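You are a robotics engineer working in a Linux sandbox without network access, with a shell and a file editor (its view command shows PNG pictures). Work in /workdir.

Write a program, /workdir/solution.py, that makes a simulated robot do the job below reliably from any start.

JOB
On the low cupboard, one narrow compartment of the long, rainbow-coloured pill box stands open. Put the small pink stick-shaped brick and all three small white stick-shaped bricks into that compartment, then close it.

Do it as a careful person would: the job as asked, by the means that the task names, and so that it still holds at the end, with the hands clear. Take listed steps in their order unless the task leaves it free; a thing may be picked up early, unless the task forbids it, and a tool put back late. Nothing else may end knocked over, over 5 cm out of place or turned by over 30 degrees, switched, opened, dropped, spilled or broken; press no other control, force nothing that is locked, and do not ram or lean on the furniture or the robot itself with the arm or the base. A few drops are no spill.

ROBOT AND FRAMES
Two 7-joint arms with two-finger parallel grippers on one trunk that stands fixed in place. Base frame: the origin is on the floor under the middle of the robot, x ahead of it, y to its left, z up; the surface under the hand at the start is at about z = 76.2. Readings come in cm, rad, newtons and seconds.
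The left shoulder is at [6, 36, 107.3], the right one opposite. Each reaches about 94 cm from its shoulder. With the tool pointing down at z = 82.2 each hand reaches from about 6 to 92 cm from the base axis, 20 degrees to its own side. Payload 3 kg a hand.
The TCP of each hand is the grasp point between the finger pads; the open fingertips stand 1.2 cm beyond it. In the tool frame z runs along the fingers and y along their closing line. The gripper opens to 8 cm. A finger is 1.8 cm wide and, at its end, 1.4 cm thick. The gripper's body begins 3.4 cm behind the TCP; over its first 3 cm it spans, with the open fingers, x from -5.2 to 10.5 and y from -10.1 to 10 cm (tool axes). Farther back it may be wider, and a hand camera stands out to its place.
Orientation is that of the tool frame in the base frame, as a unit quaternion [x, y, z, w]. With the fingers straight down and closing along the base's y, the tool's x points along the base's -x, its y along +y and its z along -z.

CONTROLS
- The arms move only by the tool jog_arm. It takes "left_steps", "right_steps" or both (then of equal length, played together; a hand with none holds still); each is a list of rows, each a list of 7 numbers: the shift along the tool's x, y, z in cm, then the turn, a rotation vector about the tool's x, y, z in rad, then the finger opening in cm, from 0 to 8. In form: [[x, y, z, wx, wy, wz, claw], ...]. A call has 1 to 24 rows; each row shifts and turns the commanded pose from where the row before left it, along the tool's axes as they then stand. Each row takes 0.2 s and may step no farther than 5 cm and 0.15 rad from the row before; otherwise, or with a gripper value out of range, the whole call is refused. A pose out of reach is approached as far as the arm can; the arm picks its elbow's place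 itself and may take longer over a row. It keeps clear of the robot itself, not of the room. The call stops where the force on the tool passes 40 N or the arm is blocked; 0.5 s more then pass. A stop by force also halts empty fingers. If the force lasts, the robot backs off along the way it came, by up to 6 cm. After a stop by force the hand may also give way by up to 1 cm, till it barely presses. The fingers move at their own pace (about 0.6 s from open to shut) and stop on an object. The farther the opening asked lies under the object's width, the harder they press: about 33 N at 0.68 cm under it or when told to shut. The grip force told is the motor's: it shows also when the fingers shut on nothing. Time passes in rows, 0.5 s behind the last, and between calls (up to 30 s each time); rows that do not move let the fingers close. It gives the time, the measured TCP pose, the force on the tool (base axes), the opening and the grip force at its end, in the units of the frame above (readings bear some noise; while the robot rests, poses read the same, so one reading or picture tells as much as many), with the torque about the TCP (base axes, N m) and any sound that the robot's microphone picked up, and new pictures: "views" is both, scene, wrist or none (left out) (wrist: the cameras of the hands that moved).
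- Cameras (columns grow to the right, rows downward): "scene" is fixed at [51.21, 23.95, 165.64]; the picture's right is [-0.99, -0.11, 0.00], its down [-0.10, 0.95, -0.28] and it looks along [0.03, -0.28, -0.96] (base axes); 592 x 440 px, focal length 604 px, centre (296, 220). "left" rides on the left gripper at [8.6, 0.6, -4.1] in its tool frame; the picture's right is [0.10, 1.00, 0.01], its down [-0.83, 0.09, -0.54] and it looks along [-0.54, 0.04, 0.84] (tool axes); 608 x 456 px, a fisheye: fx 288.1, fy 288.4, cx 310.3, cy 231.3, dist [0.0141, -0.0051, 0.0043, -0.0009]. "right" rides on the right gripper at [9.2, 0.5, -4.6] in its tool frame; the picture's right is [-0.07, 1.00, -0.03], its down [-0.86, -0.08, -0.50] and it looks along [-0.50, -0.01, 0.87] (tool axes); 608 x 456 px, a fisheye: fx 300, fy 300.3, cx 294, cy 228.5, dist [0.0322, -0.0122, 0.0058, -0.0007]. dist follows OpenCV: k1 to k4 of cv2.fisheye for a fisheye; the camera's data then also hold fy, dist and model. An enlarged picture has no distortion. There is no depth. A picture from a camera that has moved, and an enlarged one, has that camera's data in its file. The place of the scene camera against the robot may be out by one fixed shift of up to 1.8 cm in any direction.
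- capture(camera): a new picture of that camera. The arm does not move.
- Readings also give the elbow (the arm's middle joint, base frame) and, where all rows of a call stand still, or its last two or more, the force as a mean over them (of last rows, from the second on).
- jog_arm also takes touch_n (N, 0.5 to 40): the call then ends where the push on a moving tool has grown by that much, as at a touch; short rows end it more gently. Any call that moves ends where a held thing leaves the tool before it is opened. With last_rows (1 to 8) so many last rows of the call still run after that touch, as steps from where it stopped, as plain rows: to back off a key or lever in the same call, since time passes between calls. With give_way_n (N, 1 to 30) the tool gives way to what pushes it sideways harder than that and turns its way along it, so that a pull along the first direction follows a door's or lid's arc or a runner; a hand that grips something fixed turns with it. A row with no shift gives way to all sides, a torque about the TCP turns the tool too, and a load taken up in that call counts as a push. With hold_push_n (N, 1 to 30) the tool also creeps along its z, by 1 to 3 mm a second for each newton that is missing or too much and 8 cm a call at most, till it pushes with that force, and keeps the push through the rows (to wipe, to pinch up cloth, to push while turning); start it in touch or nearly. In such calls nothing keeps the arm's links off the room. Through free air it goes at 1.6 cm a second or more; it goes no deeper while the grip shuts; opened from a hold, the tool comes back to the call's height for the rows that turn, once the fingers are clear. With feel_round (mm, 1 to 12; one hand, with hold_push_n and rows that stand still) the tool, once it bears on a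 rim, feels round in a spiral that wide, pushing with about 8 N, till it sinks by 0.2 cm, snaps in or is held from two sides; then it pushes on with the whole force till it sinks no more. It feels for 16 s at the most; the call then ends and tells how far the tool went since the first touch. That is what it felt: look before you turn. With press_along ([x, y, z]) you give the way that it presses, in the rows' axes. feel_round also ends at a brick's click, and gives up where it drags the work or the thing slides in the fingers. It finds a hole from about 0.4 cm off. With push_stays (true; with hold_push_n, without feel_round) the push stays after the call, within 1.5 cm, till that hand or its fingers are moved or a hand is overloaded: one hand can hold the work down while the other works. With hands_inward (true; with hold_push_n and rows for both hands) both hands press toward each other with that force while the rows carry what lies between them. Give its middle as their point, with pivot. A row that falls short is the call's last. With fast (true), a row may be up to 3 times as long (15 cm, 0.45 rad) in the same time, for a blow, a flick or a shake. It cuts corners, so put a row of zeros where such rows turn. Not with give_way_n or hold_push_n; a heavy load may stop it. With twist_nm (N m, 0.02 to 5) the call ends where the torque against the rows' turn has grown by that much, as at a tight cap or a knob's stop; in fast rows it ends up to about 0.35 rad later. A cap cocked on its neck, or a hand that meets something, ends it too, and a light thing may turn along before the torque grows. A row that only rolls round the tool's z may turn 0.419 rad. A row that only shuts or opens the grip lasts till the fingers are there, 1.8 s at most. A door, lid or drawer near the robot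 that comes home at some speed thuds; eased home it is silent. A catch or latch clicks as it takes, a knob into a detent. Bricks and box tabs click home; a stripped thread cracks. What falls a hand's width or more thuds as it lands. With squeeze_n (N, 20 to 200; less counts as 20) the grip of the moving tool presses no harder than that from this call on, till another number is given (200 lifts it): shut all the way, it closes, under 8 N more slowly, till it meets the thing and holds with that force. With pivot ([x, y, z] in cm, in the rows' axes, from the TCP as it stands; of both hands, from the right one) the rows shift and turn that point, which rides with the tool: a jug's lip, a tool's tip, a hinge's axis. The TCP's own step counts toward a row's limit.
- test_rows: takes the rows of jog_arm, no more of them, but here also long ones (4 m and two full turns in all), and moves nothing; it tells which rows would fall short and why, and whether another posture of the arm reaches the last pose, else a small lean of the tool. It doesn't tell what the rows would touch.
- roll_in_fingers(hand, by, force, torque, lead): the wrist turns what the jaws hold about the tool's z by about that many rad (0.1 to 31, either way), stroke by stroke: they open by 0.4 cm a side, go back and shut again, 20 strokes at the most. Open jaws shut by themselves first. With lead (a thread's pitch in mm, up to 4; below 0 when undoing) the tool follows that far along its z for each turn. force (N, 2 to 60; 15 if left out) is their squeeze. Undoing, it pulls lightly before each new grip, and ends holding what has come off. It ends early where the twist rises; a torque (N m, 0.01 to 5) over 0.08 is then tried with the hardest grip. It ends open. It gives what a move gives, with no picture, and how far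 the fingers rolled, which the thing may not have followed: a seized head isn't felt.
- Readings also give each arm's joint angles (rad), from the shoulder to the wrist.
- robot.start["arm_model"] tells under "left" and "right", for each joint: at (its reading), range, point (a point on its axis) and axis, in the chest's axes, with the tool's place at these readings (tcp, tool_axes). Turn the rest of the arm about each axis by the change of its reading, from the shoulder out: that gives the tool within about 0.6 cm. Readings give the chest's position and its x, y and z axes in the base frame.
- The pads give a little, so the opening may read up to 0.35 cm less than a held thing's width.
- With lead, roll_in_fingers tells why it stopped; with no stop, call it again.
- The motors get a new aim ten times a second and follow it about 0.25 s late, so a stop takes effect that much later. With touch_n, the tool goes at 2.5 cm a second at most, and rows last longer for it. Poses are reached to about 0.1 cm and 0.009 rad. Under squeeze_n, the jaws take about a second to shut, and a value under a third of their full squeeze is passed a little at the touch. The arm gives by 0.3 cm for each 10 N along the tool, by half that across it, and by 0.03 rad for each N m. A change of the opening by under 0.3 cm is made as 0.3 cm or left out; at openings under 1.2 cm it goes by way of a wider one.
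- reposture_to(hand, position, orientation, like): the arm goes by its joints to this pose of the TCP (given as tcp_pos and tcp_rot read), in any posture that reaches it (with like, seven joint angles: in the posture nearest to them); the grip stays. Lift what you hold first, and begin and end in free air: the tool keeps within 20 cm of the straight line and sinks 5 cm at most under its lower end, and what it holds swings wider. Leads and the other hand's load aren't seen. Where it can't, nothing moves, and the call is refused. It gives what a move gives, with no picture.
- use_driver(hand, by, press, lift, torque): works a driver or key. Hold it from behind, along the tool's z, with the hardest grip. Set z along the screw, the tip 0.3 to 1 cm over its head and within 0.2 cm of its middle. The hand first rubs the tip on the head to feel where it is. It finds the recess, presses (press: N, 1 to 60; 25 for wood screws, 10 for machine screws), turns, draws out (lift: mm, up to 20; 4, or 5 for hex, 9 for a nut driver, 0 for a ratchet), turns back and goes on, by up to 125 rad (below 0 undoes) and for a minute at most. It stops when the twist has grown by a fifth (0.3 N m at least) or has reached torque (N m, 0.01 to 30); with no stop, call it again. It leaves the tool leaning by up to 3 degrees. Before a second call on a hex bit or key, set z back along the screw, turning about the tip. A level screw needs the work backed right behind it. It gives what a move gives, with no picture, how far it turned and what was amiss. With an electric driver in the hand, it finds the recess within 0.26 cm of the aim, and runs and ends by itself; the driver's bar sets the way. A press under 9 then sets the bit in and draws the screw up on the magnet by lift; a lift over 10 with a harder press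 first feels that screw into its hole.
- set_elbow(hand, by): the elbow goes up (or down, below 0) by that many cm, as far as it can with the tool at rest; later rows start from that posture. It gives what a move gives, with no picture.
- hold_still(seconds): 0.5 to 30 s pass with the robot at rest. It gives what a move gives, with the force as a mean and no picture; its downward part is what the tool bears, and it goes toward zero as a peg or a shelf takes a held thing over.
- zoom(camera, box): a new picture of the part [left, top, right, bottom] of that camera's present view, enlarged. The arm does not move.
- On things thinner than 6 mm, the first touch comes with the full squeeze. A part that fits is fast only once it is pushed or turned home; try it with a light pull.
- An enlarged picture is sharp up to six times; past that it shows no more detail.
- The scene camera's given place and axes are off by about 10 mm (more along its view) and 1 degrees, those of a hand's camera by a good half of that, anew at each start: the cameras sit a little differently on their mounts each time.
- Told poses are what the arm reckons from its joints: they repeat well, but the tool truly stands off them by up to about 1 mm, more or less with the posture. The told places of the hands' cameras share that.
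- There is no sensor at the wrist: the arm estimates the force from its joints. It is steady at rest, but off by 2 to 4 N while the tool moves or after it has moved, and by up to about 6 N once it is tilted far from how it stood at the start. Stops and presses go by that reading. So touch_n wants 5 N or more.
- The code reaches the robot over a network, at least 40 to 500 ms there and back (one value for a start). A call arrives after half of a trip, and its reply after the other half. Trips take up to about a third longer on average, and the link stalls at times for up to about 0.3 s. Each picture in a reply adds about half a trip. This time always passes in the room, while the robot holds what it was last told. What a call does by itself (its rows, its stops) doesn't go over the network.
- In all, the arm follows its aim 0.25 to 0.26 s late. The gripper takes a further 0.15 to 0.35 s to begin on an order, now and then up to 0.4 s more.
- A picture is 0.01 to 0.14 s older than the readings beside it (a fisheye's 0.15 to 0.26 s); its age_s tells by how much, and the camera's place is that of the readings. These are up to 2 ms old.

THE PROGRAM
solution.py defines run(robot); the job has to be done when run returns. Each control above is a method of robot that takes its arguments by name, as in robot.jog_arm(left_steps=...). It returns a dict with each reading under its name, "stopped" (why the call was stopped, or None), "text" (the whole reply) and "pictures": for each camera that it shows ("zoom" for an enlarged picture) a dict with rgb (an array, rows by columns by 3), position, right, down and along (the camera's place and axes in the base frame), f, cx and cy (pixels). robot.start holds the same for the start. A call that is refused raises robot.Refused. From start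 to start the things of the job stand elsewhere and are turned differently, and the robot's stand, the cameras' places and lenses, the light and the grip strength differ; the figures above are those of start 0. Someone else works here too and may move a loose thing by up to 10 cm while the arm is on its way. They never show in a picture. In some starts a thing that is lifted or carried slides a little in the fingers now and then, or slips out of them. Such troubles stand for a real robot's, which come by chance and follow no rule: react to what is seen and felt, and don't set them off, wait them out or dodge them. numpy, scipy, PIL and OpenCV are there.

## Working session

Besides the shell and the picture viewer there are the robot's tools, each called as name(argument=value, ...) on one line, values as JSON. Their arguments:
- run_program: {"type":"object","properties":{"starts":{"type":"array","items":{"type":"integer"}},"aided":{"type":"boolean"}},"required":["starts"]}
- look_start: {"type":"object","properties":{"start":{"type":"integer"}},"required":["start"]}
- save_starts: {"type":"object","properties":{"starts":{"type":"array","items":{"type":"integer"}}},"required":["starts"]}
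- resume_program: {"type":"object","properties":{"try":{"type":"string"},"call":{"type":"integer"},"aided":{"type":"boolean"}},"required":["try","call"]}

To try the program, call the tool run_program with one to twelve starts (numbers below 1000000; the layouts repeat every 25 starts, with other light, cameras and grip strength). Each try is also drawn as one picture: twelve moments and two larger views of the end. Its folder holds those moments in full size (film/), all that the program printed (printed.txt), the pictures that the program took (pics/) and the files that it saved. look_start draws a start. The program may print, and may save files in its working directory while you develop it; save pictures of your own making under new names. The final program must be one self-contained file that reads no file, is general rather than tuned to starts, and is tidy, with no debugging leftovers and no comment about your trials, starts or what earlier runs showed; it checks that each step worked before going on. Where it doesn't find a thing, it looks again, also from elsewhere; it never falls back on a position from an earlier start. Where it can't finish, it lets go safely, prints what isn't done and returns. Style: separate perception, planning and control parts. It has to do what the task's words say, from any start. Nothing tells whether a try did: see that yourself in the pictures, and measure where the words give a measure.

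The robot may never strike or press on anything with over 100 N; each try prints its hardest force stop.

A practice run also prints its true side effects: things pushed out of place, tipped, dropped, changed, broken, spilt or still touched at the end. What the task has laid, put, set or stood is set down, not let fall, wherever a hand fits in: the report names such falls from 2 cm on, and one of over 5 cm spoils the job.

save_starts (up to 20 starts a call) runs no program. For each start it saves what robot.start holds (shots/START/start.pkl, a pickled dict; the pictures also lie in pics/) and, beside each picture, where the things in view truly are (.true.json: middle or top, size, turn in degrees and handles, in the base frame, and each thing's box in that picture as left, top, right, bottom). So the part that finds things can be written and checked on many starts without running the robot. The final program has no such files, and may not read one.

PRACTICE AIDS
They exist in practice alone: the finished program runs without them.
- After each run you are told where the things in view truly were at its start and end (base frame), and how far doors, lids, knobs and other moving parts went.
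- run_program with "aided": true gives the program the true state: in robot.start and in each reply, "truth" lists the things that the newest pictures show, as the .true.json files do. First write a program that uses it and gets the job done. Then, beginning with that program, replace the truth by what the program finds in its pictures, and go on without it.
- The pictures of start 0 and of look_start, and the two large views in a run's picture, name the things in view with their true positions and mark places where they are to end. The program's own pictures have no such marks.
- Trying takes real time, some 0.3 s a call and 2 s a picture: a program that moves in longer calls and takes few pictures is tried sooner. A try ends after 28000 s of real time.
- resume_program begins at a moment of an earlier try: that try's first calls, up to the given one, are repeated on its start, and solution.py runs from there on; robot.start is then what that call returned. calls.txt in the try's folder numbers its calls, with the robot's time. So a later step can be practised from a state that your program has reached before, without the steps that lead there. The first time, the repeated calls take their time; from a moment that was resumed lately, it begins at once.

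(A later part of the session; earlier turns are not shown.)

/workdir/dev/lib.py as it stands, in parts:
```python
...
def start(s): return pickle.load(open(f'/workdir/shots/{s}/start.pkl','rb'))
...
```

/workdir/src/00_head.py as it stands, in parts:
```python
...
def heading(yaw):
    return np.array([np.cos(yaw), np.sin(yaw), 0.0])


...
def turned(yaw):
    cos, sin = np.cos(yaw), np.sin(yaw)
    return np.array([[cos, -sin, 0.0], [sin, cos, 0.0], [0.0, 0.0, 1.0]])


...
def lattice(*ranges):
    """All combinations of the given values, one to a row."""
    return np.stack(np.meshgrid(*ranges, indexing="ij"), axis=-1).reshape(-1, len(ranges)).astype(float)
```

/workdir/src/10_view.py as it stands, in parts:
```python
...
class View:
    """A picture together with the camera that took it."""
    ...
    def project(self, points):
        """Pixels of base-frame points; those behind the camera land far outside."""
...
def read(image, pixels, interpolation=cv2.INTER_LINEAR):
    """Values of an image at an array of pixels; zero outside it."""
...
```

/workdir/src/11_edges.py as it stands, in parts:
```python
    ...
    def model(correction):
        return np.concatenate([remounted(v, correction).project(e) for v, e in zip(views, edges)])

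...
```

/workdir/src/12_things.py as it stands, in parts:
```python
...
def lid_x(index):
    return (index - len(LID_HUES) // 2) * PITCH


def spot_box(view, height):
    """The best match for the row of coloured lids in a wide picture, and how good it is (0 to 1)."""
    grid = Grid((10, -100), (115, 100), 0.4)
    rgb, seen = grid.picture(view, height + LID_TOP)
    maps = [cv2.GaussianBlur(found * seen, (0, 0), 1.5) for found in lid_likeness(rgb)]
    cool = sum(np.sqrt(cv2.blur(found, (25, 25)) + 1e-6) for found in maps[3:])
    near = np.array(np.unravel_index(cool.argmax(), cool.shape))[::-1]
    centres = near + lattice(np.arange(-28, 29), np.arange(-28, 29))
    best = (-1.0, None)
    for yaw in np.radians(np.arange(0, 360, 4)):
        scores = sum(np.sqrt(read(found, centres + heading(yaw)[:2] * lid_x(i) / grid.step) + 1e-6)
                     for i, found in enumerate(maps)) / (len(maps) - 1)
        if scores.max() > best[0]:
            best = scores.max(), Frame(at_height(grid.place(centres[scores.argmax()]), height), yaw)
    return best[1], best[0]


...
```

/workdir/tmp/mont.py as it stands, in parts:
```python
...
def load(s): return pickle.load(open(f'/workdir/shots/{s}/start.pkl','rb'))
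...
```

View /workdir/tmp/a.png

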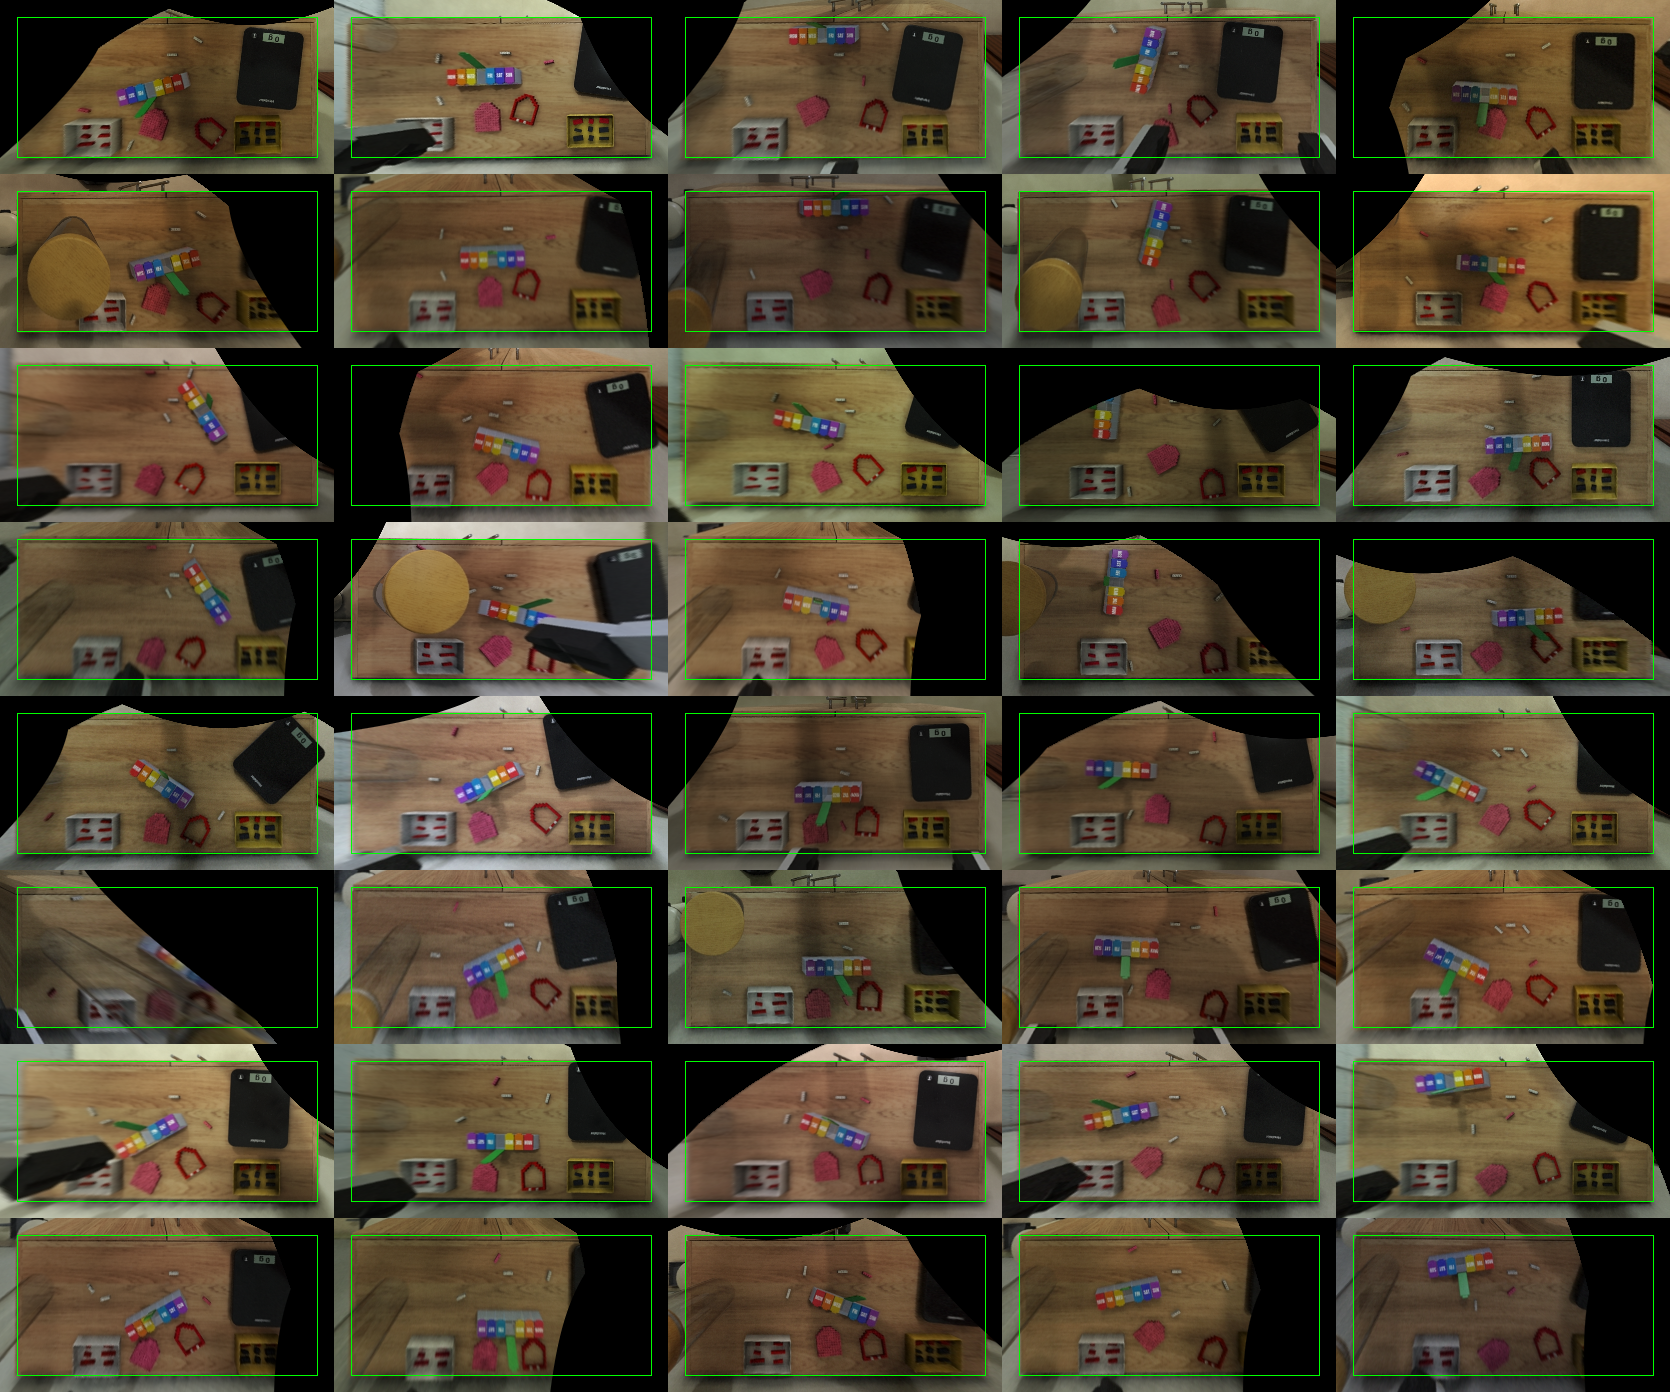

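```bash
cd /workdir; python3 - <<'E'
import re,numpy as np
E=[[float(x) for x in (m[0]+' '+m[1]).split()] for m in re.findall(r'err \[([^\]]*)\] \[([^\]]*)\]',open('runs/005_start7/moves.txt').read())][-40:]
E=np.array(E);print(E.std(0).round(3),[round(np.corrcoef(E[1:,i],E[:-1,i])[0,1],2) for i in range(6)])
s=open('src/12_things.py').read()
s=s.replace("""        scores = sum(np.sqrt(read(found, centres + heading(yaw)[:2] * lid_x(i) / grid.step) + 1e-6)
                     for i, found in enumerate(maps)) / (len(maps) - 1)
""","""        scores = sum(read(found, centres + (turned(yaw) @ [lid_x(i), y, 0])[:2] / grid.step)
                     for i, found in enumerate(maps) for y in (-1.4, 1.4)) / (2 * len(maps) - 2)
""").replace("maps = [cv2.GaussianBlur(found * seen, (0, 0), 1.5) for","maps = [cv2.GaussianBlur(np.sqrt(found) * seen, (0, 0), 1.2) for")
open('src/12_things.py','w').write(s)
E
cat > src/20_arm.py <<'E'
# ======================================================================================
# Planning: the arm's shape and motion
# ======================================================================================

def balls(xs, ys, zs, radius):
    return lattice(xs, ys, zs, [radius])


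HAND_BALLS = np.concatenate([
    balls([-0.6, 0.6], np.linspace(-9.0, 9.0, 13), [-4.6], 1.3),     # gripper body, lower edge
    balls([0], np.linspace(-7.6, 7.6, 7), [-7.8], 3.0),              # gripper body
    balls([-3.7], [-0.9, 0.9], [-6.0, -8.0], 1.9),                   # housing on its back
    balls([9.4], [0], [-5.3], 2.5),                                  # camera
    balls([6.0], [0], [-8.0], 1.6),                                  # camera bracket
    balls([0], [-6.5, 6.5], [-12.0], 3.2),                           # handle and cable
    balls([0], [0], [-12.5, -16.0, -20.0, -24.5], 4.9)])             # last two links


def finger_balls(gap):
    half = gap / 2
    return np.concatenate([balls([-0.25, 0.25], [-half - 0.72, half + 0.72], [0.5], 0.78),
                           balls([0], [-half - 1.2, half + 1.2], [-0.9], 1.0),
                           balls([0], [-half - 1.8, half + 1.8], [-2.4], 1.1)])


def turns_about(axis, angles):
    skew = np.cross(np.eye(3), axis)
    angles = angles[:, None, None]
    return np.eye(3) + np.sin(angles) * skew + (1 - np.cos(angles)) * skew @ skew


class ArmModel:
    """Kinematics of one arm, for many postures at once."""

    LIMIT_MARGIN, LEAST_BEND = 0.31, 0.7

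    def __init__(self, model, chest, chest_axes):
        chest_axes = np.array(chest_axes)
        self.rest, self.limits = np.array(model["at"]), np.array(model["range"])
        self.points = chest + np.array(model["point"]) @ chest_axes
        self.axes = np.array(model["axis"]) @ chest_axes
        self.axes /= np.linalg.norm(self.axes, axis=1, keepdims=True)
        self.tcp = chest + np.array(model["tcp"]) @ chest_axes
        self.tool_axes = (np.array(model["tool_axes"]) @ chest_axes).T

    def forward(self, joints):
        """The TCP, the tool's axes, and a point on and the direction of each joint's axis."""
        turn, shift = np.tile(np.eye(3), (len(joints), 1, 1)), np.zeros((len(joints), 3))
        points, axes = [], []
        for point, axis, angles in zip(self.points, self.axes, (joints - self.rest).T):
            points.append(turn @ point + shift)
            axes.append(turn @ axis)
            turn = turn @ turns_about(axis, angles)
            shift = points[-1] - turn @ point
        return turn @ self.tcp + shift, turn @ self.tool_axes, np.stack(points, 1), np.stack(axes, 1)

    def follow(self, joints, paths):
        """The postures that the least joint motion gives along paths of (x, y, z, yaw, lean).

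        Also tells for each pose whether the arm reaches it with something to spare.
        """
        joints = np.tile(joints, (len(paths), 1))
        postures, reached = [], []
        for poses in np.moveaxis(paths, 1, 0):
            wanted = tool_axes(poses[:, 3], poses[:, 4])
            for _ in range(3):
                tcp, tool, points, axes = self.forward(joints)
                twist = np.cross(tool, wanted, axis=1).sum(axis=2) / 2
                error = np.concatenate([(poses[:, :3] - tcp) / 100, twist], axis=1)
                jacobian = np.concatenate([np.cross(axes, tcp[:, None] - points) / 100, axes], axis=2)
                damped = jacobian.transpose(0, 2, 1) @ jacobian + 1e-4 * np.eye(6)
                step = (jacobian @ np.linalg.solve(damped, error[..., None]))[..., 0]
                joints = joints + step / np.maximum(np.abs(step).max(axis=1, keepdims=True) / 0.5, 1)
            spare = np.minimum(joints - self.limits[:, 0], self.limits[:, 1] - joints).min(axis=1)
            postures.append(joints)
            reached.append((np.abs(error).max(axis=1) < 0.003) & (spare > self.LIMIT_MARGIN)
                           & (joints[:, 3] > self.LEAST_BEND))
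        return np.stack(postures, 1), np.stack(reached, 1)

    def shape(self, joints, gap):
        """Centres and radii of balls that cover the fingers, the hand, the wrist and the forearm."""
        tcp, tool, points, axes = self.forward(joints)
        on_tool = np.concatenate([finger_balls(gap), HAND_BALLS])
        elbow, wrist, flange = points[:, 3], points[:, 4], points[:, 6]
        back = axes[:, 4] * np.sign(np.sum(axes[:, 4] * (elbow - wrist), axis=1, keepdims=True))
        aside = axes[:, 5] * -np.sign(self.axes[5, 1])
        on_arm = [((wrist + flange) / 2, 5.0), (wrist, 5.3), (wrist + 4 * aside, 5.3),
                  (wrist + 8.3 * aside, 5.3), (wrist + 8 * aside + 6 * back, 4.5),
                  (wrist + 6 * aside + 12 * back, 4.5), (wrist + 3 * aside + 18 * back, 5.5),
                  (wrist + 24 * back, 6.2), (wrist + 31 * back, 6.2), (elbow, 9.0)]
        centres = np.concatenate([tcp[:, None] + on_tool[:, :3] @ tool.transpose(0, 2, 1),
                                  np.stack([centre for centre, _ in on_arm], 1)], axis=1)
        return centres, np.concatenate([on_tool[:, 3], [radius for _, radius in on_arm]])


E
cat > src/01_pose.py <<'E'
def tool_axes(yaw, lean):
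    """The tool's axes, as columns, for one or many headings of its x and leans about its y."""
    cos, sin, flat, rise = np.cos(yaw), np.sin(yaw), np.cos(lean), np.sin(lean)
    axes = np.array([[cos * flat, sin, cos * rise], [sin * flat, -cos, sin * rise], [rise, 0 * rise, -flat]])
    return np.moveaxis(axes, (0, 1), (-2, -1))


@dataclass(frozen=True)
class Pose:
    """A tool pose: the TCP, the heading of the tool's x, and a lean about the closing line.

    A positive lean raises the hand camera. The yaw is not wrapped, so it tells how far the wrist
    is wound.
    """
    position: np.ndarray
    yaw: float
    lean: float = 0.0

    @classmethod
    def of(cls, values):
        return cls(np.array(values[:3], float), float(values[3]), float(values[4]))

    @property
    def values(self):
        return np.array([*self.position, self.yaw, self.lean])

    @property
    def axes(self):
        return tool_axes(self.yaw, self.lean)

    def to_base(self, points):
        return self.position + np.asarray(points, float) @ self.axes.T

    def to_local(self, points):
        return (np.asarray(points, float) - self.position) @ self.axes

    def moved(self, shift):
        return replace(self, position=self.position + shift)


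E
cat > dev/t2.py <<'E'
exec(open('dev/lib.py').read())
ims=[]
def draw(v,st,M,hands,k):
    im=cv2.resize(v.rgb.astype(np.uint8),None,fx=k,fy=k); mask=np.zeros(im.shape[:2],np.uint8)
    for h in hands:
        A=ArmModel(M[h],np.array(st['chest position']),st['chest axes']);c,r=A.shape(np.array([st[h+'_joint angles']]),8)
        for p,q in zip(c[0],r):
            cv2.circle(mask,tuple((v.project(p)*k).astype(int).tolist()),int(k*q*v.focal[0]/max((p-v.position)@v.axes[2],5)),1,-1)
    cv2.drawContours(im,cv2.findContours(mask,cv2.RETR_LIST,1)[0],-1,(0,255,0));ims.append(im)
for f in sorted(glob.glob('runs/005_start7/p*hand.pkl'))[1:]:
    d=pickle.load(open(f,'rb'));draw(View(d),d['state'],d['state']['arm_model'],['right'],1)
for s in(3,11,4):
    d=start(s);draw(View(d['pictures']['scene']),d,d['arm_model'],HANDS,1)
cv2.imwrite('tmp/a.png',np.vstack([np.hstack(ims[:3]),np.hstack(ims[3:])])[...,::-1])
E
python3 dev/t2.py; cp tmp/a.png tmp/b.png; python3 dev/t.py 2>/dev/null| cut -c1-100 | head -8
```

```text
[0.062 0.06  0.065 0.005 0.003 0.005] [np.float64(-0.26), np.float64(-0.56), np.float64(-0.22), np.float64(-0.36), np.float64(-0.31), np.float64(-0.62)]
0 0.87 0.38 [ 0.3 -0.5 -0.5] -0 | 0.84 0.40 [ 0.3  0.3 -0.2] -1 | 0.86 0.43 [-2.3 -0.4 -1. ] -0 top 
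1 0.83 0.32 [ 0.  -0.   0.2] 0 | 0.84 0.13 [ 0.3  0.5 -0.5] 1 | 0.82 0.66 [-0.3  1.5 -0.8] 1 top [69
2 0.82 0.44 [ 0.3 -0.3 -0.1] -0 | 0.78 0.24 [ 0.2  0.2 -0. ] -0 | 0.80 0.64 [-1.2 -0.1 -2.2] -0 top 
3 0.82 0.40 [ 0.5 -0.6 -0.9] 0 | 0.84 0.24 [ 0.4  0.6 -0.6] 1 | 0.79 0.30 [ 2.6 -1.3 -2.6] 0 top [71
4 0.63 0.26 [ 0.4 -0.8 -0.9] -1 | 0.66 0.13 [ 0.4  0.1 -0.6] -1 | 0.69 0.46 [-3.3 -0.3 -2.7] -1 top 
5 0.80 0.15 [ 0.3 -0.4 -0.5] 0 | 0.75 0.17 [ 0.3  0.2 -0.5] 0 | 0.79 0.39 [-1.5 -1.5 -1.1] -1 top [7
6 0.84 0.19 [ 0.2 -0.7 -0.3] 2 | 0.41 0.20 [ 0.6  0.1 -0.4] -0 | 0.49 0.56 [ 1.1  1.5 -2.2] 1 top [7
7 0.79 0.19 [ 0.3 -0.3 -0.1] -1 | 0.77 0.18 [ 0.4  0.5 -0.6] 1 | 0.78 0.24 [ 0.3 -3.1  1.5] 1 top [6
```

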